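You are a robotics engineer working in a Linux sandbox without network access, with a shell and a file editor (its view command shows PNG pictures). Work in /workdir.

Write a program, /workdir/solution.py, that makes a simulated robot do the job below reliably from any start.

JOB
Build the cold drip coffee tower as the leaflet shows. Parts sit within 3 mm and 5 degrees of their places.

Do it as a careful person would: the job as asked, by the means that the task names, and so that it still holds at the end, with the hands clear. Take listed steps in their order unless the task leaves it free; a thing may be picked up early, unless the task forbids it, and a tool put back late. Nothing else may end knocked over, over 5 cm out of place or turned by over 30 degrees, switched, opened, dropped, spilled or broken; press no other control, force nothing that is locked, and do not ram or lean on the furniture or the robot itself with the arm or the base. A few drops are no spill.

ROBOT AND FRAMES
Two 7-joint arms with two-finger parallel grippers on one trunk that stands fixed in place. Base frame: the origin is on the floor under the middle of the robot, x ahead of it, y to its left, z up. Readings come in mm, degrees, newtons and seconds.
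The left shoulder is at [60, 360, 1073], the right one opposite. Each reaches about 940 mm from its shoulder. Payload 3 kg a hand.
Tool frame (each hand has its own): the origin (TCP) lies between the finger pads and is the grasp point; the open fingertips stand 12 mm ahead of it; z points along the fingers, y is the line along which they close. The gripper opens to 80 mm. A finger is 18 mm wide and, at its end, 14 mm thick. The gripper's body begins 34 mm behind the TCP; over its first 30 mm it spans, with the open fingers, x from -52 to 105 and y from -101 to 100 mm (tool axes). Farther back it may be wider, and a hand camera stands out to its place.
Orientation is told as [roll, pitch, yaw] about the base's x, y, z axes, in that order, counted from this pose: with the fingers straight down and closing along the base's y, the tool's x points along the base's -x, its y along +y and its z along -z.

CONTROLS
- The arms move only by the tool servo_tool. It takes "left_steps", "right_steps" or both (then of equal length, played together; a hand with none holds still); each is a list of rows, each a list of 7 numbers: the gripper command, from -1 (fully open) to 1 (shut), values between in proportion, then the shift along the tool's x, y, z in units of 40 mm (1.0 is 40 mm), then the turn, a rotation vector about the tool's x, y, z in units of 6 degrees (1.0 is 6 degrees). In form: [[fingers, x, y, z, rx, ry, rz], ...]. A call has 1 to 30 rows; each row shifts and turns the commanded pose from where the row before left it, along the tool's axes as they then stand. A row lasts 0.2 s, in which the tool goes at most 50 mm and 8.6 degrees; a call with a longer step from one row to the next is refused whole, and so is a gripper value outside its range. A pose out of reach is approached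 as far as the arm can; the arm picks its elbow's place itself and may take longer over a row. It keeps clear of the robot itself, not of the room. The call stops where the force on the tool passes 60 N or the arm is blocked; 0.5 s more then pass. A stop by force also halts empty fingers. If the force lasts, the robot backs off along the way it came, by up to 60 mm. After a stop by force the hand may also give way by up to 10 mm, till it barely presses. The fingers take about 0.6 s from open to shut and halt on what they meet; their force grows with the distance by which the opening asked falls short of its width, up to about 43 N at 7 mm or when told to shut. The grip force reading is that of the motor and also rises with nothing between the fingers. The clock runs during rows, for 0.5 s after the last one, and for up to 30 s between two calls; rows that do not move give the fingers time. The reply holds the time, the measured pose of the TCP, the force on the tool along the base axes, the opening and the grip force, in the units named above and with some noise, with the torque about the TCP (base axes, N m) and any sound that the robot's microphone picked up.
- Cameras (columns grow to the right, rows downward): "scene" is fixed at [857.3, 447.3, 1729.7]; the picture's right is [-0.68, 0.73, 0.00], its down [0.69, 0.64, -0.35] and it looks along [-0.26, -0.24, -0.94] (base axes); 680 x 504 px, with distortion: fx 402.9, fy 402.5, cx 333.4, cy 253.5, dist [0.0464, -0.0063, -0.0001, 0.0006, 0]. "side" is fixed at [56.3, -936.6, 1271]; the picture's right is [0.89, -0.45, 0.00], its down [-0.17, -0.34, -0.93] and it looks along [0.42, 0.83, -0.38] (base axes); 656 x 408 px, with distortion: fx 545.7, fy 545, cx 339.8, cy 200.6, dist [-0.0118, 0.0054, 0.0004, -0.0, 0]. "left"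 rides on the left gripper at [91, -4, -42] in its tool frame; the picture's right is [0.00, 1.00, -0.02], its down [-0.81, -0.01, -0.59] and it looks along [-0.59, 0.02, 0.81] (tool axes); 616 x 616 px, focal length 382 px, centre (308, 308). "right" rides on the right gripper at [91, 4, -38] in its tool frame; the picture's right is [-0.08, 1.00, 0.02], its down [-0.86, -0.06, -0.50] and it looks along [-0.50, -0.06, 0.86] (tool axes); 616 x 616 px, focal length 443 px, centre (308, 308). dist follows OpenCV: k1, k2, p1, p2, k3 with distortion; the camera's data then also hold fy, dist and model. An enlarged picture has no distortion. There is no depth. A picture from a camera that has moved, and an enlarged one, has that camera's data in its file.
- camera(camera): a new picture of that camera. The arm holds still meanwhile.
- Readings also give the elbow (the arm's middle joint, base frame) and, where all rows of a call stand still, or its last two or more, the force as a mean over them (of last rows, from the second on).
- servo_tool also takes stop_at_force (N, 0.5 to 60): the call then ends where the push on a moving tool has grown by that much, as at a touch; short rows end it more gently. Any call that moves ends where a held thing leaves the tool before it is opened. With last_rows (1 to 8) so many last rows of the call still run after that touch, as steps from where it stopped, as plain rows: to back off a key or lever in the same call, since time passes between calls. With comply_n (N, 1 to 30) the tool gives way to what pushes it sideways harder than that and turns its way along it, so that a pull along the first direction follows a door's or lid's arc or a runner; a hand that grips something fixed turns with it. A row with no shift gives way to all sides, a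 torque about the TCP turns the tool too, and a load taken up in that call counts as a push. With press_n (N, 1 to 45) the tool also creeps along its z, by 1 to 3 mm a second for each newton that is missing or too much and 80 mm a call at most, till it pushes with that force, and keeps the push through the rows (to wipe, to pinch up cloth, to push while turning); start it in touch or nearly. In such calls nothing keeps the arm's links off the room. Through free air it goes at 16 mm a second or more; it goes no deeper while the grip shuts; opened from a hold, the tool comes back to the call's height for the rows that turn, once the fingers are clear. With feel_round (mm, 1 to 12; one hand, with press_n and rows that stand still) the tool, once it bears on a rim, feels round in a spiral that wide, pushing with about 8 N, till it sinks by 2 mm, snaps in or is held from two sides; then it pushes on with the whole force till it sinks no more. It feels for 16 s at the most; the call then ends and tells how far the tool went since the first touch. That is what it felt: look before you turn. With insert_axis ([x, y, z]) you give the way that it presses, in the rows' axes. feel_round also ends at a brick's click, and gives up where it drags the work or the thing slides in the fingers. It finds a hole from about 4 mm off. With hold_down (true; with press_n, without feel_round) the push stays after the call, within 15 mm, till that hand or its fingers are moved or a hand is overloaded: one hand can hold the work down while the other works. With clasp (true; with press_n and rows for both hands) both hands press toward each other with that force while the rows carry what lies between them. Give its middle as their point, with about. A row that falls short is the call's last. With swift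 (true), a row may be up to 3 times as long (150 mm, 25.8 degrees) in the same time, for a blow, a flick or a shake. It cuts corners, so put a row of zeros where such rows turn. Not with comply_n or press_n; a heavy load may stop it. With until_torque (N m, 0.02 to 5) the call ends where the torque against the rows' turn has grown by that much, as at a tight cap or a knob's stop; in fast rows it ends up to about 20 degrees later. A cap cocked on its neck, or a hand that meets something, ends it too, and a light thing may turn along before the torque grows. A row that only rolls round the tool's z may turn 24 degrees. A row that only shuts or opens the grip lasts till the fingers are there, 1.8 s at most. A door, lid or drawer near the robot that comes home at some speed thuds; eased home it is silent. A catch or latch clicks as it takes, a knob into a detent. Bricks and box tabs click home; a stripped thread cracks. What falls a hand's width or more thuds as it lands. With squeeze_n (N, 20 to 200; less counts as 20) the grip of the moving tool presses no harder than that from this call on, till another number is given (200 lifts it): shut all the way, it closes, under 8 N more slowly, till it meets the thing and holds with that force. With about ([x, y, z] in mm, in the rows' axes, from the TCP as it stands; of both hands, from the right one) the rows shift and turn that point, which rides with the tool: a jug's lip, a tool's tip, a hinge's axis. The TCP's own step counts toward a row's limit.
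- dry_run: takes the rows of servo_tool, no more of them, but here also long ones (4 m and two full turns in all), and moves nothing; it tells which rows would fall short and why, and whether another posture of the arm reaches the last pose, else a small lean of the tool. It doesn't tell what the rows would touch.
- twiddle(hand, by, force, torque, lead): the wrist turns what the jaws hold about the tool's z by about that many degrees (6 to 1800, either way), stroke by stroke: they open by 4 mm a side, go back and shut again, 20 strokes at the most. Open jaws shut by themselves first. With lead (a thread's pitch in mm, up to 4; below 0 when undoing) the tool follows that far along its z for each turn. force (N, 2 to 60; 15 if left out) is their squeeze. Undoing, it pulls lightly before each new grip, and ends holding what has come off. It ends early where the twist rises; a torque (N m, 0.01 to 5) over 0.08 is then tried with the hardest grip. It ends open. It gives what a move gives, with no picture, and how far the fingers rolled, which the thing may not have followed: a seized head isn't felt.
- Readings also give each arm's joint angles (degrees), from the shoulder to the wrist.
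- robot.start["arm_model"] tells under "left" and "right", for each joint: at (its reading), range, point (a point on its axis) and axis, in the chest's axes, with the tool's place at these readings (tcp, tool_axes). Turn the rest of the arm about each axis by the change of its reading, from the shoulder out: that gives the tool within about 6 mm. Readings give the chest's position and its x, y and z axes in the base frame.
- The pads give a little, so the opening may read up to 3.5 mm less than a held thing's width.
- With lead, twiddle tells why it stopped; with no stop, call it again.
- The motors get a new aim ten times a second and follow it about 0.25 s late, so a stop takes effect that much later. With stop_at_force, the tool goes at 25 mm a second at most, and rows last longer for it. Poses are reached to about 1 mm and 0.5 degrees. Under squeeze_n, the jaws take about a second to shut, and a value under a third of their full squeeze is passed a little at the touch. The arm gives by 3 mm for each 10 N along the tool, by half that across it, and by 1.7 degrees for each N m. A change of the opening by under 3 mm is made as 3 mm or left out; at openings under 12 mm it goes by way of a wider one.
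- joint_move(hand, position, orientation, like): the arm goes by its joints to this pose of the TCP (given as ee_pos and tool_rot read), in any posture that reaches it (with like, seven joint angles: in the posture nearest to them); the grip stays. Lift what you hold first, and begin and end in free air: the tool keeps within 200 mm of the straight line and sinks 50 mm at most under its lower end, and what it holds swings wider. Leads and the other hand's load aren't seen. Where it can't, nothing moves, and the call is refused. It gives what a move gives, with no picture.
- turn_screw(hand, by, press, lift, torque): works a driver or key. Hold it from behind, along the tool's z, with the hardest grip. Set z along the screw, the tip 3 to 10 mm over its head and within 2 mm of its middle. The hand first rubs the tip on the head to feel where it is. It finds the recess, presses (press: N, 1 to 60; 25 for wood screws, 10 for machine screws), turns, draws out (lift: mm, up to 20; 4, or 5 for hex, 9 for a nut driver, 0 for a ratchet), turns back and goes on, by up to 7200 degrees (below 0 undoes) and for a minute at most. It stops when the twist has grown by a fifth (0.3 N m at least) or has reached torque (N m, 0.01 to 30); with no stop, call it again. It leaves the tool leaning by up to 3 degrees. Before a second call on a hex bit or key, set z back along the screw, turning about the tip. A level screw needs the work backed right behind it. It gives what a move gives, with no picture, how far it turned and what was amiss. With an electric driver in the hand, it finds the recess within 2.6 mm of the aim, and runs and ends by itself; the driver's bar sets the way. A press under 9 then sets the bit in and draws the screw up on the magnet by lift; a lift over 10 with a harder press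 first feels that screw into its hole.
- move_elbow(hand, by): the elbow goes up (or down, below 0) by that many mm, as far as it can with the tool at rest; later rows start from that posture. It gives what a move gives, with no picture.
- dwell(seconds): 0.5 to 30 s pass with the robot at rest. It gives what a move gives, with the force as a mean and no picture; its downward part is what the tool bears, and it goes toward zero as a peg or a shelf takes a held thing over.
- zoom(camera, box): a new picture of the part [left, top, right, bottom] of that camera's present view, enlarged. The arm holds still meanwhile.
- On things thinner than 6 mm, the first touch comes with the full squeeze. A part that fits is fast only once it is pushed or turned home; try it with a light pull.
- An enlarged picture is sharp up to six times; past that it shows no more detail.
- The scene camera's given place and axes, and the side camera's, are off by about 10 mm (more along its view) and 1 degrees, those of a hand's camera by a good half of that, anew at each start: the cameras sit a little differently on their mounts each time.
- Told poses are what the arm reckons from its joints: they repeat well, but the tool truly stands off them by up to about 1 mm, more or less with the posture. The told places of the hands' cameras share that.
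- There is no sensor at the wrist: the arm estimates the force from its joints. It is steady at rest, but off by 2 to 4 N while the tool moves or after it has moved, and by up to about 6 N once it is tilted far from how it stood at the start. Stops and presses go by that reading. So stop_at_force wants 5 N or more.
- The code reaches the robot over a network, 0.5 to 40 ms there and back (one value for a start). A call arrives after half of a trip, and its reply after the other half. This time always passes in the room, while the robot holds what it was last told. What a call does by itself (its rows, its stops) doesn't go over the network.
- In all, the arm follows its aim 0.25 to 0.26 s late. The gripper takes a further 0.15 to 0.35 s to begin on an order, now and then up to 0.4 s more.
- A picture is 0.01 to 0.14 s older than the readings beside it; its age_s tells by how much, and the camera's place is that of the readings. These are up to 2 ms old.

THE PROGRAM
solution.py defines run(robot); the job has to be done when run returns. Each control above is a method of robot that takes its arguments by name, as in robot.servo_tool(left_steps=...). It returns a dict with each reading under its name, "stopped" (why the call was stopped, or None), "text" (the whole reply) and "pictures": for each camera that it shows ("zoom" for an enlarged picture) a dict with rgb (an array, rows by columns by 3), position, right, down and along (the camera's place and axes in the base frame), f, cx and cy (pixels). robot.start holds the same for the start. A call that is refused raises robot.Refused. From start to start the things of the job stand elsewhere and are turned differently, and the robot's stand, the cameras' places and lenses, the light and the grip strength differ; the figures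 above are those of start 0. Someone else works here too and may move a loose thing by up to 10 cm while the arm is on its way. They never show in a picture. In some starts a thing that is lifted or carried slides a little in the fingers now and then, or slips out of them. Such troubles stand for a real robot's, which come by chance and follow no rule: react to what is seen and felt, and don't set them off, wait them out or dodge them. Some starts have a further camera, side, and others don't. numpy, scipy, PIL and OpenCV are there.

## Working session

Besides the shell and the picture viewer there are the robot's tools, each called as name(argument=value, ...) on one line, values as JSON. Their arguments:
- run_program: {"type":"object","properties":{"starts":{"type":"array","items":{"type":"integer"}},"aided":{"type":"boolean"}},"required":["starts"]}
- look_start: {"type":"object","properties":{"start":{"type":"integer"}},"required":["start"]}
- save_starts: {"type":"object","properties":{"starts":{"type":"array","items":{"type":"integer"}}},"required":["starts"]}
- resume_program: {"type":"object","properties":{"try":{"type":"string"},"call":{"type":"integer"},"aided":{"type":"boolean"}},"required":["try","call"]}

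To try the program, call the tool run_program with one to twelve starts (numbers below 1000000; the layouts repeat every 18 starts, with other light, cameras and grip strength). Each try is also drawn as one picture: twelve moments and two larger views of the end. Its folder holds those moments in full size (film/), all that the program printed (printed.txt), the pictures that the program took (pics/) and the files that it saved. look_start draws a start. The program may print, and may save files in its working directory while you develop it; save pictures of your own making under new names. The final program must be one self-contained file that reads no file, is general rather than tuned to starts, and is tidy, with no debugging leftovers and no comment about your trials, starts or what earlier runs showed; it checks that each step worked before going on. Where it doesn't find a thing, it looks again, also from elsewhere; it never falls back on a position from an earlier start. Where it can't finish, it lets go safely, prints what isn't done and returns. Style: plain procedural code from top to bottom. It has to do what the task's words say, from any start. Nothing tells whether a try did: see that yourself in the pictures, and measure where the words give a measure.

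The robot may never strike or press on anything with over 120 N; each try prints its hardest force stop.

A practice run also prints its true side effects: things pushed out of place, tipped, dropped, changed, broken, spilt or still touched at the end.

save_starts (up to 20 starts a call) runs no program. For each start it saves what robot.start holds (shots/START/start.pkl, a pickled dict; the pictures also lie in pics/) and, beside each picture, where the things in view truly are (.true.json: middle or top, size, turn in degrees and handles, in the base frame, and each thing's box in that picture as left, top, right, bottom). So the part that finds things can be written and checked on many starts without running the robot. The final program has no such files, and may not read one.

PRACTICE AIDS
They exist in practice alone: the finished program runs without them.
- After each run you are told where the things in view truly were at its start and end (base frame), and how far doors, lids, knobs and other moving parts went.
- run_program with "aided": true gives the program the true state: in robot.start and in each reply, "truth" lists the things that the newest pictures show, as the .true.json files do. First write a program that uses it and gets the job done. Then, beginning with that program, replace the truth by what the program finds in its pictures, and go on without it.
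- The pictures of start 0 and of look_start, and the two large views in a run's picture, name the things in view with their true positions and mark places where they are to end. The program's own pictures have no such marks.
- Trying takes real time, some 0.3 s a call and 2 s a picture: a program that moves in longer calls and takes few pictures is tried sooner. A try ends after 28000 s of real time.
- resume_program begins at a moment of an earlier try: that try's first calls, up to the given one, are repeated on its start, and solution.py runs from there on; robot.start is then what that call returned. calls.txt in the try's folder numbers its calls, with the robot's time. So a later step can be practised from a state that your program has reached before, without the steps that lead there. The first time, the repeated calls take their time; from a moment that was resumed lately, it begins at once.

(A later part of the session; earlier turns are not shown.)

```bash
cd /workdir && cat src/1_shapes.py src/2_vision.py
```

```text
"""Build the cold drip coffee tower.

The hand cameras survey the table and calibrate themselves, and a model of each part is fitted to
the edges in their pictures. Each part is then taken with a grasp that is free and within reach both
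on the table and at the tower, measured in the fingers against its seat, lowered with a force guard
and checked in its place. Lengths are in mm, angles in degrees, and poses are 4 x 4 matrices.
"""
import itertools
import warnings
from types import SimpleNamespace

import cv2
import numpy as np
from scipy import ndimage
from scipy.optimize import least_squares
from scipy.sparse.csgraph import dijkstra
from scipy.spatial import ConvexHull, cKDTree
from scipy.spatial.transform import Rotation

# ---------------------------------------------------------------------------------------------
# Poses
# ---------------------------------------------------------------------------------------------

UP = np.array([0.0, 0.0, 1.0])


def frame(rotation, position):
    pose = np.eye(4)
    pose[:3, :3], pose[:3, 3] = rotation, position
    return pose


def shift(x=0.0, y=0.0, z=0.0):
    return frame(np.eye(3), (x, y, z))


def turn(x=0.0, y=0.0, z=0.0):
    """The pose of a rotation vector."""
    return frame(Rotation.from_rotvec([x, y, z], degrees=True).as_matrix(), 0.0)


def inverse(pose):
    return np.linalg.inv(pose)


def apply(pose, points):
    """Points (n x 3) taken through a pose, or through a stack of poses."""
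    return np.asarray(points, float) @ np.swapaxes(pose[..., :3, :3], -1, -2) + pose[..., None, :3, 3]


def length(vectors):
    vectors = np.asarray(vectors)
    return np.sqrt(np.einsum("...i,...i", vectors, vectors))


def unit(vectors):
    return vectors / (length(vectors)[..., None] + 1e-12)


def turn_between(a, b):
    """The rotation vector from pose a to pose b, in the axes of a."""
    return Rotation.from_matrix(a[:3, :3].T @ b[:3, :3]).as_rotvec(degrees=True)


def lean(pose):
    """The angle between a pose's z axis and the vertical."""
    return np.degrees(np.arccos(np.clip(pose[..., 2, 2], -1, 1)))


# ---------------------------------------------------------------------------------------------
# The kit. Each shape stands as in the tower, with its origin in the middle of its underside.
# Widths and heights are proportions: their two scales are measured in the survey.
# ---------------------------------------------------------------------------------------------

def box(half_x, half_y, low, high, stuff=None, holes=(), x=0.0, bevel=0.0):
    return SimpleNamespace(round=False, a=half_x, b=half_y, low=low, high=high, stuff=stuff, holes=holes, x=x,
                           bevel=bevel)


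def drum(radius, low, high, stuff=None, holes=()):
    return SimpleNamespace(**{**vars(box(radius, radius, low, high, stuff, holes)), "round": True})


SLOT = 58.0


def slots(half_y, low, high):
    return [box(6.5, half_y, low, high, x=side * SLOT) for side in (-1, 1)]


SHAPES = {
    "base": [box(85, 55, 2, 28, "dark", slots(20.5, 6, 28) + [drum(30.5, 23, 28)], bevel=1), box(70, 40, 0, 2)],
    "upright": [box(6, 20, 0, 23, "pale", bevel=1.5), box(6, 30, 20.2, 114.7, "pale", bevel=1),
                box(6, 17, 111, 211, "pale", bevel=2.5), box(6, 10, 206, 231, "pale", bevel=3)],
    "carafe": [drum(29.8, 1, 50, "glass", [drum(27.5, 4, 50)]), drum(30.3, 22, 42, "teal", [drum(29.9, 22, 42)]),
               drum(28.5, 50, 58, "blur"), drum(26, 58, 67, "blur"), drum(24.3, 67, 86.5, "glass", [drum(21.8, 67, 86.5)])],
    "pale shelf": [box(80, 30, 0, 14, "pale", slots(17.5, 0, 14) + [drum(19.5, 0, 14)], bevel=1)],
    "grounds glass": [drum(19, 0.5, 15.5, "teal"), drum(27, 12, 62, "glass", [drum(24.5, 15, 62)]),
                      drum(24.2, 15.5, 42, "coffee")],
    "shower screen": [drum(22.4, 0.3, 2.7, "sieve"), drum(3.5, 2.7, 28, "steel")],
    "dark shelf": [box(80, 30, 0, 14, "dark", slots(10.5, 0, 14) + [drum(22.5, 0, 14)], bevel=1)],
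    "water tank": [drum(22, 0.5, 16, "teal", [drum(5.5, 0.5, 16)]), drum(31, 12, 88, "glass", [drum(28.3, 15, 88)])],
    "drip valve": [drum(2, 0, 9, "brass"), drum(5, 9, 24, "brass"), drum(9, 24, 28, "brass"), drum(3, 28, 108, "steel"),
                   drum(6, 108, 127.3, "brass")],
    "tank lid": [drum(27.5, 0.5, 7, "teal", [drum(6.8, 0.5, 7)]), drum(31, 7, 19, "dark", [drum(6.8, 7, 19)])],
    "valve holder": [box(27.5, 27.5, 0, 28, "pale", [drum(5.5, 4, 28)], bevel=1)],
}

# Colours, as multiples of the colour of the table top.
COLOURS = {"pale": (1.3, 0.98, 0.55), "dark": (0.5, 0.33, 0.27), "teal": (0.12, 0.6, 0.62),
           "coffee": (0.38, 0.26, 0.23), "brass": (1.3, 0.98, 0.25), "glass": (1.1, 1.25, 1.23),
           "steel": (1.1, 1.1, 1.1), "sieve": (0.9, 0.9, 0.9), "pad": (0.3, 0.3, 0.3), "finger": (1.05, 1.05, 1.05)}
CLEARNESS = {"glass": 0.45, "blur": np.nan}

# All that is known of the robot and the room. It is filled anew by each run.
W = SimpleNamespace()


def scaled(solid, wide, tall):
    return SimpleNamespace(round=solid.round, a=solid.a * wide, b=solid.b * wide, x=solid.x * wide,
                           low=solid.low * tall, high=solid.high * tall, stuff=solid.stuff, bevel=solid.bevel * wide,
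                           holes=[scaled(hole, wide, tall) for hole in solid.holes])


def thing(solids, pose, kind=None):
    return SimpleNamespace(solids=solids, pose=pose, kind=kind)


def part(kind, pose):
    return thing([scaled(solid, W.wide, W.tall) for solid in SHAPES[kind]], pose, kind)


def moved(item, pose):
    return thing(item.solids, pose, item.kind)


def ball(item):
    """The middle and radius of a sphere round a thing."""
    low, high = min(s.low for s in item.solids), max(s.high for s in item.solids)
    across = max(s.a if s.round else np.hypot(s.a, s.b) for s in item.solids)
    return item.pose[:3, 3] + item.pose[:3, 2] * (low + high) / 2, np.hypot(across, (high - low) / 2)


def solid_distance(solid, points):
    """Signed distances from points, in the solid's frame, to the solid."""
    x, y = points[..., 0] - solid.x, points[..., 1]
    gaps = [abs(points[..., 2] - (solid.low + solid.high) / 2) - (solid.high - solid.low) / 2]
    gaps += [np.hypot(x, y) - solid.a] if solid.round else [abs(x) - solid.a, abs(y) - solid.b]
    result = np.sqrt(sum(np.maximum(gap, 0) ** 2 for gap in gaps)) + np.minimum(np.max(gaps, axis=0), 0)
    for hole in solid.holes:
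        if hole.a > 15 and hole.low == solid.low and not solid.round:
            result = np.maximum(result, hole.a - np.hypot(x, y))
    return result


def ray_span(solid, eye, rays):
    """Where rays from the eye enter and leave a solid, its holes aside. They miss where enter >= leave."""
    eye, half_z = eye - (solid.x, 0, (solid.low + solid.high) / 2), (solid.high - solid.low) / 2
    slabs, enter, leave = [(UP, half_z)], -np.inf, np.inf
    if solid.round:
        flat = rays[:, 0] ** 2 + rays[:, 1] ** 2
        middle = -(rays[:, :2] @ eye[:2]) / flat
        half = np.sqrt(np.maximum(middle ** 2 - (eye[:2] @ eye[:2] - solid.a ** 2) / flat, 0))
        enter, leave = middle - half, middle + half
    else:
        for axis, half in zip(np.eye(3), (solid.a, solid.b)):
            slabs += [(axis, half)] + [(axis + side * UP, half + half_z - solid.bevel) for side in (-1, 1) if solid.bevel]
    for normal, half in slabs:
        speed = rays @ normal
        middle, spread = -(eye @ normal) / speed, abs(half / speed)
        enter, leave = np.maximum(enter, middle - spread), np.minimum(leave, middle + spread)
    return np.maximum(enter, 0), leave


def render(items, eye, rays):
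    """The depth of the first opaque hit along each ray and the colour to expect there (nan if unknown)."""
    depth, colour, panes = np.full(len(rays), np.inf), np.ones((len(rays), 3)), []
    for item in items:
        middle, radius = ball(item)
        near = np.flatnonzero(length(middle - eye) ** 2 - (rays @ (middle - eye)) ** 2 < radius ** 2)
        local_eye, local_rays = (eye - item.pose[:3, 3]) @ item.pose[:3, :3], rays[near] @ item.pose[:3, :3] + 1e-9
        for solid in item.solids if len(near) else ():
            enter, leave = ray_span(solid, local_eye, local_rays)
            hit, far_wall, light = enter, leave, np.ones(len(near))
            for hole in solid.holes:
                start, end = ray_span(hole, local_eye, local_rays)
                into = (start < end) & (start < enter + 1e-4)
                hit, far_wall = np.where(into, end, hit), np.where(start < end, end, enter)
                if hole.a < 10 and solid.stuff != "teal":
                    light[into & (end > enter + 4)] = 0.4
            if solid.stuff in CLEARNESS:
                for wall in (np.where(hit == enter, enter, leave), far_wall):
                    panes.append((near, np.where(wall < leave - 1e-4, wall, np.inf), solid.stuff))
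                continue
            in_front, met = enter < depth[near], hit < np.minimum(leave - 1e-4, depth[near])
            depth[near[met]], colour[near[met]] = hit[met], COLOURS.get(solid.stuff, np.nan)
            colour[near[in_front]] *= light[in_front, None]
    for near, wall, stuff in panes:
        behind = near[wall < depth[near]]
        colour[behind] = CLEARNESS[stuff] * (colour[behind] - COLOURS["glass"]) + COLOURS["glass"]
    return depth, colour


def outline(solid, eye, spacing):
    """Points and directions along the edges and contours of a solid and its holes, in its frame."""
    points, ways, lines = [], [], []
    if solid.round:
        angles = np.linspace(0, 2 * np.pi, int(2 * np.pi * solid.a / spacing) + 8, endpoint=False)
        for z in (solid.low, solid.high):
            points.append(np.c_[solid.a * np.cos(angles), solid.a * np.sin(angles), np.full(len(angles), z)])
            ways.append(np.c_[-np.sin(angles), np.cos(angles), 0 * angles])
        spread = np.arccos(min(1.0, solid.a / (np.hypot(eye[0], eye[1]) + 1e-9)))
        angles = np.arctan2(eye[1], eye[0]) + np.array([-spread, spread])
        corners = solid.a * np.c_[np.cos(angles), np.sin(angles)]
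    else:
        for inset in sorted({solid.bevel, 0.0}, reverse=True):
            corners = np.array([(-1, -1), (1, -1), (1, 1), (-1, 1)]) * (solid.a - inset, solid.b - inset) + (solid.x, 0)
            levels = solid.low + solid.bevel - inset, solid.high - solid.bevel + inset
            lines += [((*corners[k - 1], z), (*corners[k], z)) for k in range(4) for z in levels]
    lines += [((*corner, solid.low + solid.bevel), (*corner, solid.high - solid.bevel)) for corner in corners]
    for start, end in np.array(lines, float):
        count = int(length(end - start) / spacing) + 1
        points.append(start + ((np.arange(count) + 0.5) / count)[:, None] * (end - start))
        ways.append(np.tile(unit(end - start), (count, 1)))
    for hole in solid.holes:
        hole_points, hole_ways = outline(hole, eye, spacing)
        points.append(hole_points)
        ways.append(hole_ways)
    return np.vstack(points), np.vstack(ways)


# ---------------------------------------------------------------------------------------------
# Pictures, and fitting shapes to their edges
# ---------------------------------------------------------------------------------------------

# Brightness counts for less than the two colour differences, because shadows change it.
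FEATURES = np.array([[0.12, 0.12, 0.12], [1.0, -1.0, 0.0], [0.0, 1.0, -1.0]], np.float32)


def camera_pose(picture):
    axes = np.array([picture["right"], picture["down"], picture["along"]], float).T
    return frame(Rotation.from_matrix(axes).as_matrix(), picture["position"])


def mount(hand):
    """The pose of a hand's camera in its tool frame."""
    return shift(*W.trim[hand][:3]) @ turn(*W.trim[hand][3:6]) @ W.told_mount[hand]


def sag(hand, angles):
    """For rows of joint readings, how the tool stands off its told pose through the joints' small offsets."""
    poses = forward(hand, np.vstack([angles, angles + W.trim[hand][6:]]))[0]
    return inverse(poses[:len(angles)]) @ poses[len(angles):]


def pose_views(views):
    """Set where the views were truly taken from."""
    for hand in {view.camera for view in views}:
        own = [view for view in views if view.camera == hand]
        for view, pose in zip(own, sag(hand, np.array([view.angles for view in own])) @ mount(hand)):
            view.pose = view.tool @ pose


def make_view(picture, camera):
    """A picture with where it was taken from and the parts of the robot that may hide things in it."""
    view = SimpleNamespace(rgb=np.asarray(picture["rgb"]), camera=camera, f=picture["f"],
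                           centre=np.array([picture["cx"], picture["cy"]]) - 0.5)
    if camera in HANDS:
        view.angles, view.tool = angles_now(camera), camera_pose(picture) @ inverse(W.told_mount[camera])
        view.blinds = robot_now(other(camera)) + robot_now(camera)[-9:-2]
        pose_views([view])
        if camera in W.post_aim and is_at(camera, W.post[camera]):
            view.pose = W.post_aim[camera] @ view.pose
    else:
        view.pose, view.blinds = W.scene, robot_now("left") + robot_now("right")
    return view


def project(view, points):
    local = (points - view.pose[:3, 3]) @ view.pose[:3, :3]
    return local[..., :2] / np.maximum(local[..., 2:], 1e-3) * view.f + view.centre


def rays_through(view, pixels):
    return unit(np.c_[(pixels - view.centre) / view.f, np.ones(len(pixels))] @ view.pose[:3, :3].T)


def in_picture(view, pixels, margin=0):
    return ((pixels >= margin) & (pixels <= np.array(view.rgb.shape[1::-1]) - 1 - margin)).all(axis=-1)


def sample(image, pixels):
    pixels = np.clip(pixels, -1, 4000).astype(np.float32)
    return cv2.remap(image, pixels[..., 0], pixels[..., 1], cv2.INTER_LINEAR, borderMode=cv2.BORDER_REPLICATE)


def features(view):
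    """How each pixel differs from the table's colour."""
    if not hasattr(view, "features"):
        view.features = (view.rgb / W.white[view.camera] - 1).astype(np.float32) @ FEATURES.T
    return view.features


def expected_edges(view, items, others):
    """The points on the things where the view should show an edge: place, pixel, normal and colour step.

    Pale wood that stands up from the table may be in deep shade, so it has darker steps as well.
    """
    eye, points, ways, stuffs = view.pose[:3, 3], [], [], []
    for item in items:
        spacing = max(0.8, 4 * length(ball(item)[0] - eye) / view.f)
        for solid in item.solids:
            local, way = outline(solid, (eye - item.pose[:3, 3]) @ item.pose[:3, :3], spacing)
            points.append(apply(item.pose, local))
            ways.append(way @ item.pose[:3, :3].T)
            stuffs += [str(solid.stuff)] * len(local)
    keep = in_picture(view, project(view, np.vstack(points)), 5)
    points, ways, stuffs = np.vstack(points)[keep], np.vstack(ways)[keep], np.array(stuffs)[keep]
    pixels = project(view, points)
    normals = unit(project(view, points + 0.1 * ways) - pixels)[:, ::-1] * (1, -1)
    beside = np.vstack([pixels + offset * normals for offset in (-2.5, -0.25, 0.25, 2.5)])
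    depth, colour = render([*items, *others, *view.blinds], eye, rays_through(view, beside))
    depth, colour = depth.reshape(4, -1), (colour @ FEATURES.T).reshape(4, -1, 3)
    step = colour[2] - colour[1]
    alone = length(colour[1] - colour[0]) + length(colour[3] - colour[2]) < 0.5 * length(step)
    keep = alone & (length(step) > 0.03) & (np.maximum(depth[1], depth[2]) > length(points - eye) - 1)
    shade = np.where((depth[1] < depth[2])[:, None], colour[1], -colour[2])
    shade *= ((stuffs == "pale") & (points[:, 2] > W.table + 22))[:, None]
    return SimpleNamespace(points=points[keep], pixels=pixels[keep], normals=normals[keep],
                           steps=np.array([(step + share * shade)[keep] for share in (0, 0.55, 0.8)]),
                           shiny=np.isin(stuffs[keep], ("steel", "sieve")))


def edge_strengths(view, edges, reach):
    """For each edge point and each pixel offset along its normal, the share of its colour step seen there."""
    offsets = np.arange(-reach, reach + 1)[None, :, None]
    across = edges.pixels[:, None] + offsets * edges.normals[:, None]
    along = edges.normals[:, None, ::-1] * (1, -1)
    profile = sum(sample(features(view), across + k * along) for k in (-1.5, 0, 1.5)) / 3
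    slope = 4.0 * ndimage.gaussian_filter1d(profile, 1.1, axis=1, order=1)
    size = length(edges.steps)[..., None]
    seen = np.einsum("nlc,knc->knl", slope, edges.steps) / size
    strength = (seen * np.abs(seen) / np.maximum(size, 0.12)).max(axis=0) / (length(slope) + 1e-6)
    strength[edges.shiny] = abs(slope[edges.shiny, :, 0]) / 0.09
    return np.maximum(strength, 0) * in_picture(view, across, 1)


def measure_edges(views, items, others, pivot, spread):
    """Edge strengths in all views, with how far each edge moves for each of the fit's unknowns."""
    found = []
    for view in views:
        edges = expected_edges(view, items, others)
        if len(edges.points):
            seen = apply(inverse(view.pose), edges.points)
            pull = np.c_[edges.normals, -(edges.normals * seen[:, :2]).sum(axis=1) / seen[:, 2]]
            pull = (pull * view.f / seen[:, 2:]) @ view.pose[:3, :3].T
            arms, local = apply(inverse(pivot), edges.points), pull @ pivot[:3, :3]
            stretch = apply(inverse(items[0].pose), edges.points) * (pull @ items[0].pose[:3, :3])
            slopes = np.c_[local, np.radians(np.cross(arms, local)), stretch[:, :2].sum(axis=1), stretch[:, 2]]
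            found.append((view, edges, slopes))
    if not found:
        return None
    slopes = np.vstack([entry[2] for entry in found])
    reach = int(np.clip(np.percentile(2.5 * length(slopes * spread) + length(slopes[:, :3]), 90), 6, 140))
    weights = np.concatenate([np.clip(length(edges.steps[0]) / 0.25, 0.3, 1) for _, edges, _ in found])
    return np.vstack([edge_strengths(view, edges, reach) for view, edges, _ in found]), slopes, weights


def search_edges(strength, slopes, weights, spread):
    """The change of the unknowns that lays most edge points on edges, by a narrowing random search."""
    pick = W.random.permutation(len(slopes))[:400]
    score, slopes = (np.minimum(strength[pick], 0.6) * weights[pick, None]).astype(np.float32), slopes[pick]
    reach, rows = score.shape[1] // 2, np.arange(len(pick))
    best, scatter = np.zeros((1, len(spread))), 1.0
    for _ in range(8):
        blur = 0.15 * scatter * np.median(length(slopes * spread))
        soft = ndimage.gaussian_filter1d(ndimage.maximum_filter1d(score, 1 + 2 * int(blur), axis=1), blur + 0.5, axis=1)
        tries = best[W.random.integers(len(best), size=900)] + scatter * W.random.normal(size=(900, len(spread)))
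        tries = np.vstack([best, tries * (spread > 1e-6)])
        columns = np.clip(np.rint((tries * spread) @ slopes.T).astype(int) + reach, 0, 2 * reach)
        merit = soft[rows, columns].mean(axis=1) * (1 - 0.01 * (tries ** 2).sum(axis=1))
        best, scatter = tries[np.argsort(-merit)[:20]], 0.6 * scatter
    return best[0] * spread


def edge_offsets(strength):
    """The offset of the nearest clear edge from each edge point, and whether there is one."""
    reach, rows = strength.shape[1] // 2, np.arange(len(strength))
    inner = strength[:, 1:-1]
    peaks = inner * (inner >= strength[:, :-2]) * (inner > strength[:, 2:])
    column = np.argmax(peaks / (1 + (np.arange(1 - reach, reach) / 3.0) ** 2), axis=1)
    before, top, after = (strength[rows, column + k] for k in range(3))
    fine = np.clip(0.5 * (after - before) / np.maximum(2 * top - before - after, 1e-6), -1, 1)
    return column + 1 - reach + fine, peaks[rows, column] > 0.22


def motion_of(change, pivot):
    return pivot @ shift(*change[:3]) @ turn(*change[3:6]) @ inverse(pivot)


def fit(views, items, others, spread, pivot=None):
    """Move things together, as one body, onto their edges in the views.

    spread is how far they may be off: shifts and turns in the pivot's axes and, if given, changes of the two
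    scales. Returns the fitted things, the change, the share of their edges that was seen, and the normal
    equations that these edges set for the change.
    """
    spread = np.r_[spread, np.zeros(8 - len(spread))] + 1e-9
    pivot = shift(*ball(items[0])[0]) if pivot is None else pivot
    result = SimpleNamespace(items=items, share=0.0, count=0, change=np.zeros(8))
    for searched in (1.0, 0.2, 0.0, 0.0):
        measured = measure_edges(views, result.items, others, pivot, searched * spread)
        if measured is None:
            return SimpleNamespace(items=items, share=0.0, count=0, change=np.zeros(8))
        strength, slopes, weights = measured
        if searched:
            result.change += search_edges(strength, slopes, weights, searched * spread)
        else:
            offsets, clear = edge_offsets(strength)
            noise = np.hypot(0.5, 0.25 * length(slopes[:, :3]))
            slopes, wanted = slopes / noise[:, None], (offsets + slopes @ result.change) / noise
            for _ in range(6):
                misses = wanted - slopes @ result.change
                trust = 0.2 * weights * clear / (1 + misses ** 2 / 2) ** 2
                result.normal, result.pull = slopes.T @ (trust[:, None] * slopes), slopes.T @ (trust * wanted)
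                result.change = np.linalg.solve(result.normal + np.diag(spread ** -2.0), result.pull)
            result.share, result.count = np.average(clear & (abs(misses) < 2.2), weights=weights), len(weights)
        result.items = [thing([scaled(solid, *(1 + result.change[6:])) for solid in item.solids],
                              motion_of(result.change, pivot) @ item.pose, item.kind) for item in items]
    return result


def best_fit(views, items, others, spread, pivot=None):
    """A fit within the usual spread or, where that leaves edges unseen, a clearly better one from farther off."""
    best = fit(views, items, others, spread, pivot)
    for widening in (3, 7):
        if best.share < 0.6:
            far = fit(views, items, others, np.where(np.array(spread) > 1.5, widening, 1) * spread, pivot)
            far = fit(views, far.items, others, spread, pivot)
            best = far if far.share > best.share + 0.1 and far.count > 0.6 * best.count else best
    return best
```

```bash
cd /workdir && cat src/6_moves.py src/7_sight.py
```

```text
# ---------------------------------------------------------------------------------------------
# Moving and looking
# ---------------------------------------------------------------------------------------------

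class Setback(Exception):
    """A step went wrong in a way that another attempt may mend."""


def command(control, **arguments):
    """Run a control, keep its readings and move held parts along. Tells whether it was stopped."""
    W.reply = getattr(W.robot, control)(**arguments)
    stopped = W.reply["stopped"] or ""
    for hand, hold in W.held.items():
        W.items[hold.name] = moved(W.items[hold.name], tool_now(hand) @ inverse(hold.pose))
        if W.reply[hand + "_gripper_width"] < 1 or "left the tool" in stopped:
            raise Setback(f"the {W.held.pop(hand).name} slipped out of the fingers")
    return bool(stopped)


def set_opening(hand, opening):
    W.grip[hand] = float(np.clip(1 - opening / 40, -1, 1))
    command("servo_tool", **{hand + "_steps": [[W.grip[hand], 0, 0, 0, 0, 0, 0]] * 4})


def glide(hand, target, step=12.0, force=None):
    """Move the tool straight to a pose, by so much a row. Tells whether it met something on the way."""
    start = tool_now(hand)
    way, spin = target[:3, 3] - start[:3, 3], turn_between(start, target)
    count = int(max(length(way) / step, length(spin) / 2)) + 1
    rows = [np.r_[W.grip[hand], way @ (start @ turn(*spin * k / count))[:3, :3] / count / 40, spin / count / 6].tolist()
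            for k in range(count)]
    guard = {"stop_at_force": force} if force else {}
    return any(command("servo_tool", **{hand + "_steps": rows[k:k + 30]}, **guard) for k in range(0, count, 30))


def settle(hand, target):
    """Bring the tool exactly to a pose close by. The joints stick and slip, so each correction is a partial one."""
    for _ in range(6):
        tool = tool_now(hand)
        way, spin = target[:3, 3] - tool[:3, 3], turn_between(tool, target)
        if length(way * (1, 1, 0.4)) < 0.3 and length(spin) < 0.2:
            break
        share = 1.0 if length(way) > 1.2 or length(spin) > 0.7 else 0.6
        glide(hand, shift(*share * way) @ tool @ turn(*share * spin), 4)


def feel_down(hand):
    """Press a held part lightly on the rim on which it has landed, and feel round for the opening."""
    command("servo_tool", **{hand + "_steps": [[W.grip[hand], 0, 0, 0, 0, 0, 0]] * 5}, press_n=8, feel_round=4,
            insert_axis=(-UP @ tool_now(hand)[:3, :3]).tolist())


def swing(hand, angles, halvings=3):
    """Move an arm by its joints to a posture, in shorter stages where the robot refuses. Tells whether it was stopped."""
    tool = tool_at(hand, angles)
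    with warnings.catch_warnings():
        warnings.simplefilter("ignore")  # At a pitch of 90 degrees, any split between roll and yaw will do.
        orientation = Rotation.from_matrix((tool @ DOWN)[:3, :3]).as_euler("xyz", degrees=True)
    try:
        return command("joint_move", hand=hand, position=tool[:3, 3].tolist(), orientation=orientation.tolist(),
                       like=angles.tolist())
    except W.robot.Refused:
        if not halvings:
            return glide(hand, tool, 5, force=10)
        return any(swing(hand, stage, halvings - 1) for stage in ((angles_now(hand) + angles) / 2, angles))


def travel(hand, goal):
    """Take an arm through free air to a posture."""
    obstacles = surroundings(*(hold.name for hold in W.held.values() if hold.hand == hand)) + robot_now(other(hand))
    for _ in range(5):
        if is_at(hand, goal):
            return
        for angles in find_route(hand, goal, obstacles):
            before = angles_now(hand)
            if swing(hand, angles):
                swing(hand, before)
                raise Setback("the arm was stopped on its way")
    raise Setback("there is no free route")


def look(camera, spot=None, radius=None):
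    """A view from a camera: all that it sees, or enlarged to a sphere round a spot."""
    lens, whole = W.lens[camera], spot is None
    size = np.array(lens["rgb"].shape[1::-1])
    if not whole:
        local = apply(inverse(tool_now(camera) @ mount(camera) if camera in HANDS else W.scene), [spot])[0]
        local[2] = max(local[2], 1)
        half = max(lens["f"] * radius * length(local) / local[2] ** 2, size[0] / 12)
        middle = np.clip(lens["f"] * local[:2] / local[2] + (lens["cx"], lens["cy"]), half, size - half)
        whole = half > 0.45 * size.min()
    if whole and camera in HANDS:
        return make_view(W.robot.camera(camera=camera)["pictures"][camera], camera)
    corners = np.r_[0, 0, size] if whole else np.r_[middle - half, middle + half].astype(int)
    return make_view(W.robot.zoom(camera=camera, box=corners.tolist())["pictures"]["zoom"], camera)


def viewpoint(hand, eyes, spot, dislike, obstacles):
    """The best posture in which a hand's camera looks from one of the eye points at a spot, or None."""
    along = unit(spot - eyes)
    right = unit(np.cross(W.random.normal(size=eyes.shape), along))
    cameras = np.array([frame(np.c_[x, np.cross(z, x), z], eye) for x, z, eye in zip(right, along, eyes)])
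    tools = cameras @ turn(x=-6) @ inverse(mount(hand))
    costs, angles = judge_paths(hand, tools[:, None], np.full(len(tools), 80.0), obstacles)
    costs = costs + dislike(tools[:, :3, 3])
    return angles[costs.argmin()] if np.isfinite(costs.min()) else None


def choose_posts():
    """For each hand, a posture out of the way from which it watches the tower."""
    tower = W.items["base"].pose[:3, 3] + 170 * UP
    for hand, side in zip(HANDS, (1, -1)):
        def in_the_way(places):
            return (np.maximum(380 - length((places - tower)[:, :2]), 0) / 40 + np.maximum(places[:, 0] - 380, 0) / 100
                    + np.maximum(330 - side * places[:, 1], 0) / 100)

        eyes = W.random.uniform((280, 220, W.table + 280), (500, 440, W.table + 480), (400, 3)) * (1, side, 1)
        W.post[hand] = viewpoint(hand, eyes, tower, in_the_way, surroundings())


def room_limits():
    """The robot's own stand, and the left side of the room beyond the kit: a wall, a door and its lever."""
    edge = max(550, 160 + max(ball(item)[0][1] for item in W.items.values()))
    stand = [thing([drum(110, 600, 1180)], shift(60, side * 360)) for side in (-1, 1)]
    return stand + [thing([box(90, 120, 0, 1900), box(190, 520, 0, 760)], shift()),
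                    thing([box(400, 100, 0, 2000)], shift(900, edge + 90)),
                    thing([box(900, 100, 0, 2000)], shift(480, edge + 50) @ turn(z=12) @ shift(y=100)),
                    thing([box(140, 100, 190, 380)], shift(410, edge + 80, W.table))]


# ---------------------------------------------------------------------------------------------
# Keeping track of where things are
# ---------------------------------------------------------------------------------------------

# The left hand's survey poses, which the right hand mirrors: x, y, height, roll, pitch and yaw.
SURVEY = [(540, 300, 0, 0, 5, 15), (690, 300, -20, 5, 14, 0), (670, 280, -30, 15, 0, -65),
          (540, 70, 0, 0, -18, 0), (620, 80, -20, 0, 12, 0), (620, -10, -30, -20, 0, 55)]

# How far a part may have moved in the fingers, and the share of its edges from which a thing counts as seen.
PLAY = [1.6, 0.5, 1.6, 0.8, 2.5, 0.8]
SEEN = 0.35


def swing_to(hand, position, orientation):
    tool = frame(Rotation.from_euler("xyz", orientation, degrees=True).as_matrix(), position) @ DOWN
    angles = angles_now(hand)[None]
    for _ in range(2):
        angles = solve(hand, tool[None], angles, ease=0.3)[0]
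    swing(hand, angles[0])


def aim_scene_camera():
    """Find the table's colour in the scene camera, and that camera's true pose from the parts that it shows."""
    parts = kit_without()
    middles = np.array([ball(item)[0] for item in parts])
    view = look("scene")
    table = W.random.dirichlet(np.full(len(parts), 0.2), (60, 60)) @ middles
    colours, seen = plan_layers([view], on_level(table[..., :2], W.table), lambda view: view.rgb)
    W.white["scene"] = np.median(colours[seen > 0], axis=0)
    pivot = shift(*middles.mean(axis=0))
    for spread in ([14, 14, 12, 0.3, 0.3, 0.8], [3, 3, 8, 0.8, 0.8, 0.3]):
        seen = max((fit([view], parts, [], spread, pivot) for _ in range(2)), key=lambda result: result.share)
        W.scene = view.pose = inverse(motion_of(seen.change, pivot)) @ view.pose


def aim_post_camera(hand):
    """Find from the parts that it shows how a hand's camera is truly aimed at its post."""
    view = look(hand)
    seen = fit([view], kit_without(), [], [1, 1, 1, 0.4, 0.4, 0.3], view.pose)
    W.post_aim[hand] = inverse(motion_of(seen.change * (seen.share > SEEN), view.pose))


def distance_to(mask):
    """Signed distances on the floor plan to the marked cells."""
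    if not mask.any():
        return np.full(mask.shape, 1000.0)
    return FLOOR_CELL * (ndimage.distance_transform_edt(~mask) - ndimage.distance_transform_edt(mask))


def chart_room(views):
    """Chart the patch that the kit covers, the doubtful room beside and behind it, and any coloured clutter."""
    kit, ground = kit_without(), on_level(FLOOR_PLAN, W.table + 50)
    edges = np.vstack([apply(item.pose, outline(solid, UP, 10)[0]) for item in kit for solid in item.solids])[:, :2]
    rim = ConvexHull(edges).equations
    W.inward = -(FLOOR_PLAN @ rim[:, :2].T + rim[:, 2]).max(axis=2)
    furnished = FLOOR_PLAN[..., 0] > edges[:, 0].min()
    front = np.cumsum(W.inward > 0, axis=0) < (W.inward > 0).any(axis=0)
    W.to_doubt = distance_to(furnished & ~front & (W.inward < -50))
    layers, seen = plan_layers(views, ground)
    for view, free in zip(views, seen):
        eye = view.pose[:3, 3]
        bare = (render(kit + W.fixtures, eye, unit(ground.reshape(-1, 3) - eye))[1] == 1).all(axis=1)
        free *= ndimage.binary_erosion(bare.reshape(free.shape))
    coloured = plan_picture(length(layers[..., 1:]) > 0.14 + 0.3 * layers[..., 0], seen) > 0.5
    W.to_clutter = distance_to(furnished & ~front & ndimage.binary_opening(coloured, np.ones((2, 2))))


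def survey():
    """Look over the table with both hands, and find the kit and what stands round it."""
    height, views = np.mean([tool_now(hand)[2, 3] for hand in HANDS]) + 90, []
    swing_to("right", (400, -360, height), (0, 0, 0))
    for hand, side in SIDES.items():
        set_opening(hand, 54)
        for x, y, z, roll, pitch, yaw in SURVEY:
            swing_to(hand, (x, 80 + side * y, height + z), (side * roll, pitch, side * yaw))
            command("dwell", seconds=0.6)
            views.append(look(hand))
        swing_to(hand, (400, side * 360, height), (0, 0, 0))
    marks = calibrate(views)
    find_table(views)
    measure_kit(views)
    W.fixtures = [find_leaflet(marks)]
    doubtful = []
    for name in ["base", *UPRIGHTS, "pale shelf", "dark shelf", "valve holder", "tank lid", "grounds glass",
                 "water tank", "carafe", "shower screen"]:
        kind = "upright" if name in UPRIGHTS else name
        seen = locate(views, kind, kit_without(), RESTS[kind][0])
        W.items[name] = seen.items[0]
        if seen.share < SEEN:
            doubtful.append(name)
    W.items["drip valve"] = part("drip valve", W.items["valve holder"].pose @ shift(z=4 * W.tall))
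    chart_room(views)
    W.fixtures += room_limits()
    choose_posts()
    for hand in HANDS:
        travel(hand, W.post[hand])
    command("dwell", seconds=0.6)
    aim_scene_camera()
    for hand in HANDS:
        aim_post_camera(hand)
    for name in doubtful:
        search(name)


def misfit(name, pose):
    """How far a part's middle is from where it would be in a pose, and by what angle it is turned from it."""
    item = W.items[name]
    angle = lean(inverse(pose) @ item.pose) if item.solids[0].round else length(turn_between(pose, item.pose))
    return length(ball(item)[0] - ball(moved(item, pose))[0]), angle


def correct(names, motion):
    """Move what is believed of things."""
    W.items.update({name: moved(W.items[name], motion @ W.items[name].pose) for name in names})
    for hand, hold in W.held.items():
        hold.pose = inverse(W.items[hold.name].pose) @ tool_now(hand)


def refit(views, name, spread, pivot=None, beyond=0.0):
    """Set a part where the views show it, if that is beyond so much from where it was. Tells whether they do."""
    seen = best_fit(views, [W.items[name]], kit_without(name), spread, pivot)
    if seen.share > SEEN and max(misfit(name, seen.items[0].pose)) >= beyond:
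        correct([name], seen.items[0].pose @ inverse(W.items[name].pose))
    return seen.share > SEEN


def sight_joint(name, hand):
    """Measure a part against the tower with all three cameras.

    Each camera is a little off, so a view is trusted mainly for how the two lie to each other in it.
    """
    item, step = W.items[name], STEPS[W.items[name].kind]
    gate = seat_of(name) @ shift(z=step.gates[-1] * W.tall * (over_seat(name) > 8))
    middle, across = ball(item)[0], max(max(solid.a, solid.b) for solid in item.solids)
    spot, radius = (middle + gate[:3, 3]) / 2, length(middle - gate[:3, 3]) / 2 + max(across, 35) + 30
    views = [look(camera, spot, radius) for camera in (hand, other(hand), "scene")]
    pivot, play = (tool_now(hand), PLAY) if hand in W.held else (shift(*middle), [2.5] * 6)
    refit(views[:1], name, play, pivot, beyond=4)
    mates = [key for key in W.built if W.items[key].kind in step.mates and key != name]
    normal, pull = np.diag(np.r_[3, 3, 1.5, 0.01, 0.01, 1.5, play, [0.7] * 3, [2.0] * 6] ** -2.0), np.zeros(21)
    for body, (label, names, centre, spread) in enumerate((("tower", mates, gate, [3, 3, 2, 0, 0, 1.5]),
                                                           (name, [name], pivot, [2.2, 2.2, 2.2, 1.5, 1.5, 1]))):
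        fits = [fit([view], [W.items[key] for key in names], kit_without(*names), spread, centre) for view in views]
        clear = [seen.share > SEEN and seen.count > 15 for seen in fits]
        if not any(clear) and max(seen.count for seen in fits) > 60 and not (body and hand in W.held):
            raise Setback(f"the {label} is not where it should be")
        for number in np.flatnonzero(clear):
            seen, mix = fits[number], np.eye(6, 21, 6 * body)
            mix[:3, 12 + 3 * number:15 + 3 * number] = centre[:3, :3].T
            ray = np.r_[(inverse(centre) @ views[number].pose)[:3, 3], 0, 0, 0]
            doubt = np.eye(6) * (0.2 / seen.share) ** 2 + np.outer(ray, ray) * 0.012 ** 2
            soften = mix.T @ np.linalg.inv(np.eye(6) + seen.normal[:6, :6] @ doubt)
            normal, pull = normal + soften @ seen.normal[:6, :6] @ mix, pull + soften @ seen.pull[:6]
    change = np.linalg.solve(normal, pull)
    correct([key for key in W.built if key != name], motion_of(change[:6], gate))
    correct([name], motion_of(change[6:12], pivot))


def sight_tower():
    """Set the tower where the free cameras show it. Tells whether they do."""
    base = W.items["base"]
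    views = [look(camera, base.pose[:3, 3] + 120 * UP, 240) for camera in (*HANDS, "scene") if camera not in W.held]
    seen = best_fit(views, [W.items[key] for key in W.built], kit_without(*W.built), sliding("base", 3, 2))
    if seen.share > SEEN:
        correct(W.built, seen.items[0].pose @ inverse(base.pose))
    return seen.share > SEEN


def stand_back():
    """Take the empty hands to their posts, and open them so that their cameras see past the fingers."""
    for hand in sorted(HANDS, key=lambda hand: -tool_now(hand)[2, 3]):
        if hand not in W.held:
            travel(hand, W.post[hand])
            set_opening(hand, 80)


def look_at(spot, earlier):
    """A view of a spot by an empty hand, from a side from which the earlier views do not show it."""
    hand = max((hand for hand in HANDS if hand not in W.held), key=lambda hand: SIDES[hand] * (spot[1] - 50))
    if not W.held:
        travel(other(hand), W.post[other(hand)])
    eyes = spot + W.random.uniform(260, 340, (300, 1)) * unit(W.random.normal((-0.3, 0, 1), (0.45, 0.55, 0), (300, 3)))
    sides, obstacles = unit(eyes - spot), surroundings() + robot_now(other(hand))
    stale = sum(np.exp(-4 * length(sides - unit(view.pose[:3, 3] - spot)) ** 2) for view in earlier)
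    in_front = [item for item in obstacles if length(ball(item)[0] - spot) > 20]
    hidden = np.isfinite(render(in_front, spot + 10 * UP, sides)[0])
    angles = viewpoint(hand, eyes, spot, lambda places: 4 * stale + 6 * hidden, obstacles)
    if angles is not None:
        travel(hand, angles)
        command("dwell", seconds=0.5)
    return look(hand)


def squared(name, item):
    """A part in the pose, of those that look alike, that is nearest to its seat's or has a level y axis."""
    if item.solids[0].round and 20 < lean(item.pose) < 160:
        level = unit(np.cross(UP, item.pose[:3, 2]))
        return moved(item, frame(np.c_[np.cross(level, item.pose[:3, 2]), level, item.pose[:3, 2]], item.pose[:3, 3]))
    return moved(item, min(item.pose @ symmetries(item.kind, 1), key=lambda pose: length(turn_between(seat_of(name), pose))))


def likeliest(views, name, guesses):
    """The best fit of a part near one of the guessed poses or anywhere on the table, perhaps leaning on something."""
    item, others = W.items[name], kit_without(name)
    starts = [locate(views, item.kind, others, side) for side in RESTS[item.kind]]
    starts += [fit(views, [moved(item, pose)], others, [spread] * 6) for pose in guesses for spread in (2, 8)]
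    fits = [fit(views, start.items, others, [1.5] * 6) for start in starts]
    return max(fits, key=merit)


def search(name):
    """Look for a part round where it was last, and then all over the table, until it is clearly seen."""
    item, views = W.items[name], [look("scene")]
    guesses = [item.pose, seat_of(name)] if name in ORDER else [item.pose]
    guesses += [W.items["valve holder"].pose @ shift(z=4 * W.tall)] * (name == "drip valve")
    spots = [ball(item)[0][:2]] * 2 + [W.random.choice(FLOOR_PLAN[W.inward > 0]) for _ in range(5)]
    for spot in spots:
        views.append(look_at(np.r_[spot, W.table + 20], views))
        found = likeliest(views[:1] + views[1:][-3:], name, guesses).items[0]
        views.append(look_at(ball(found)[0], views))
        seen = likeliest(views[:1] + views[-2:], name, guesses + [found.pose])
        if seen.share > 0.5 and seen.count > 60 and length(ball(seen.items[0])[0] - ball(found)[0]) < 80:
            pose = squared(name, seen.items[0]).pose if name in ORDER else seen.items[0].pose
            return correct(W.built if name == "base" else [name], pose @ inverse(item.pose))
    raise Setback(f"the {name} is nowhere to be seen")
```

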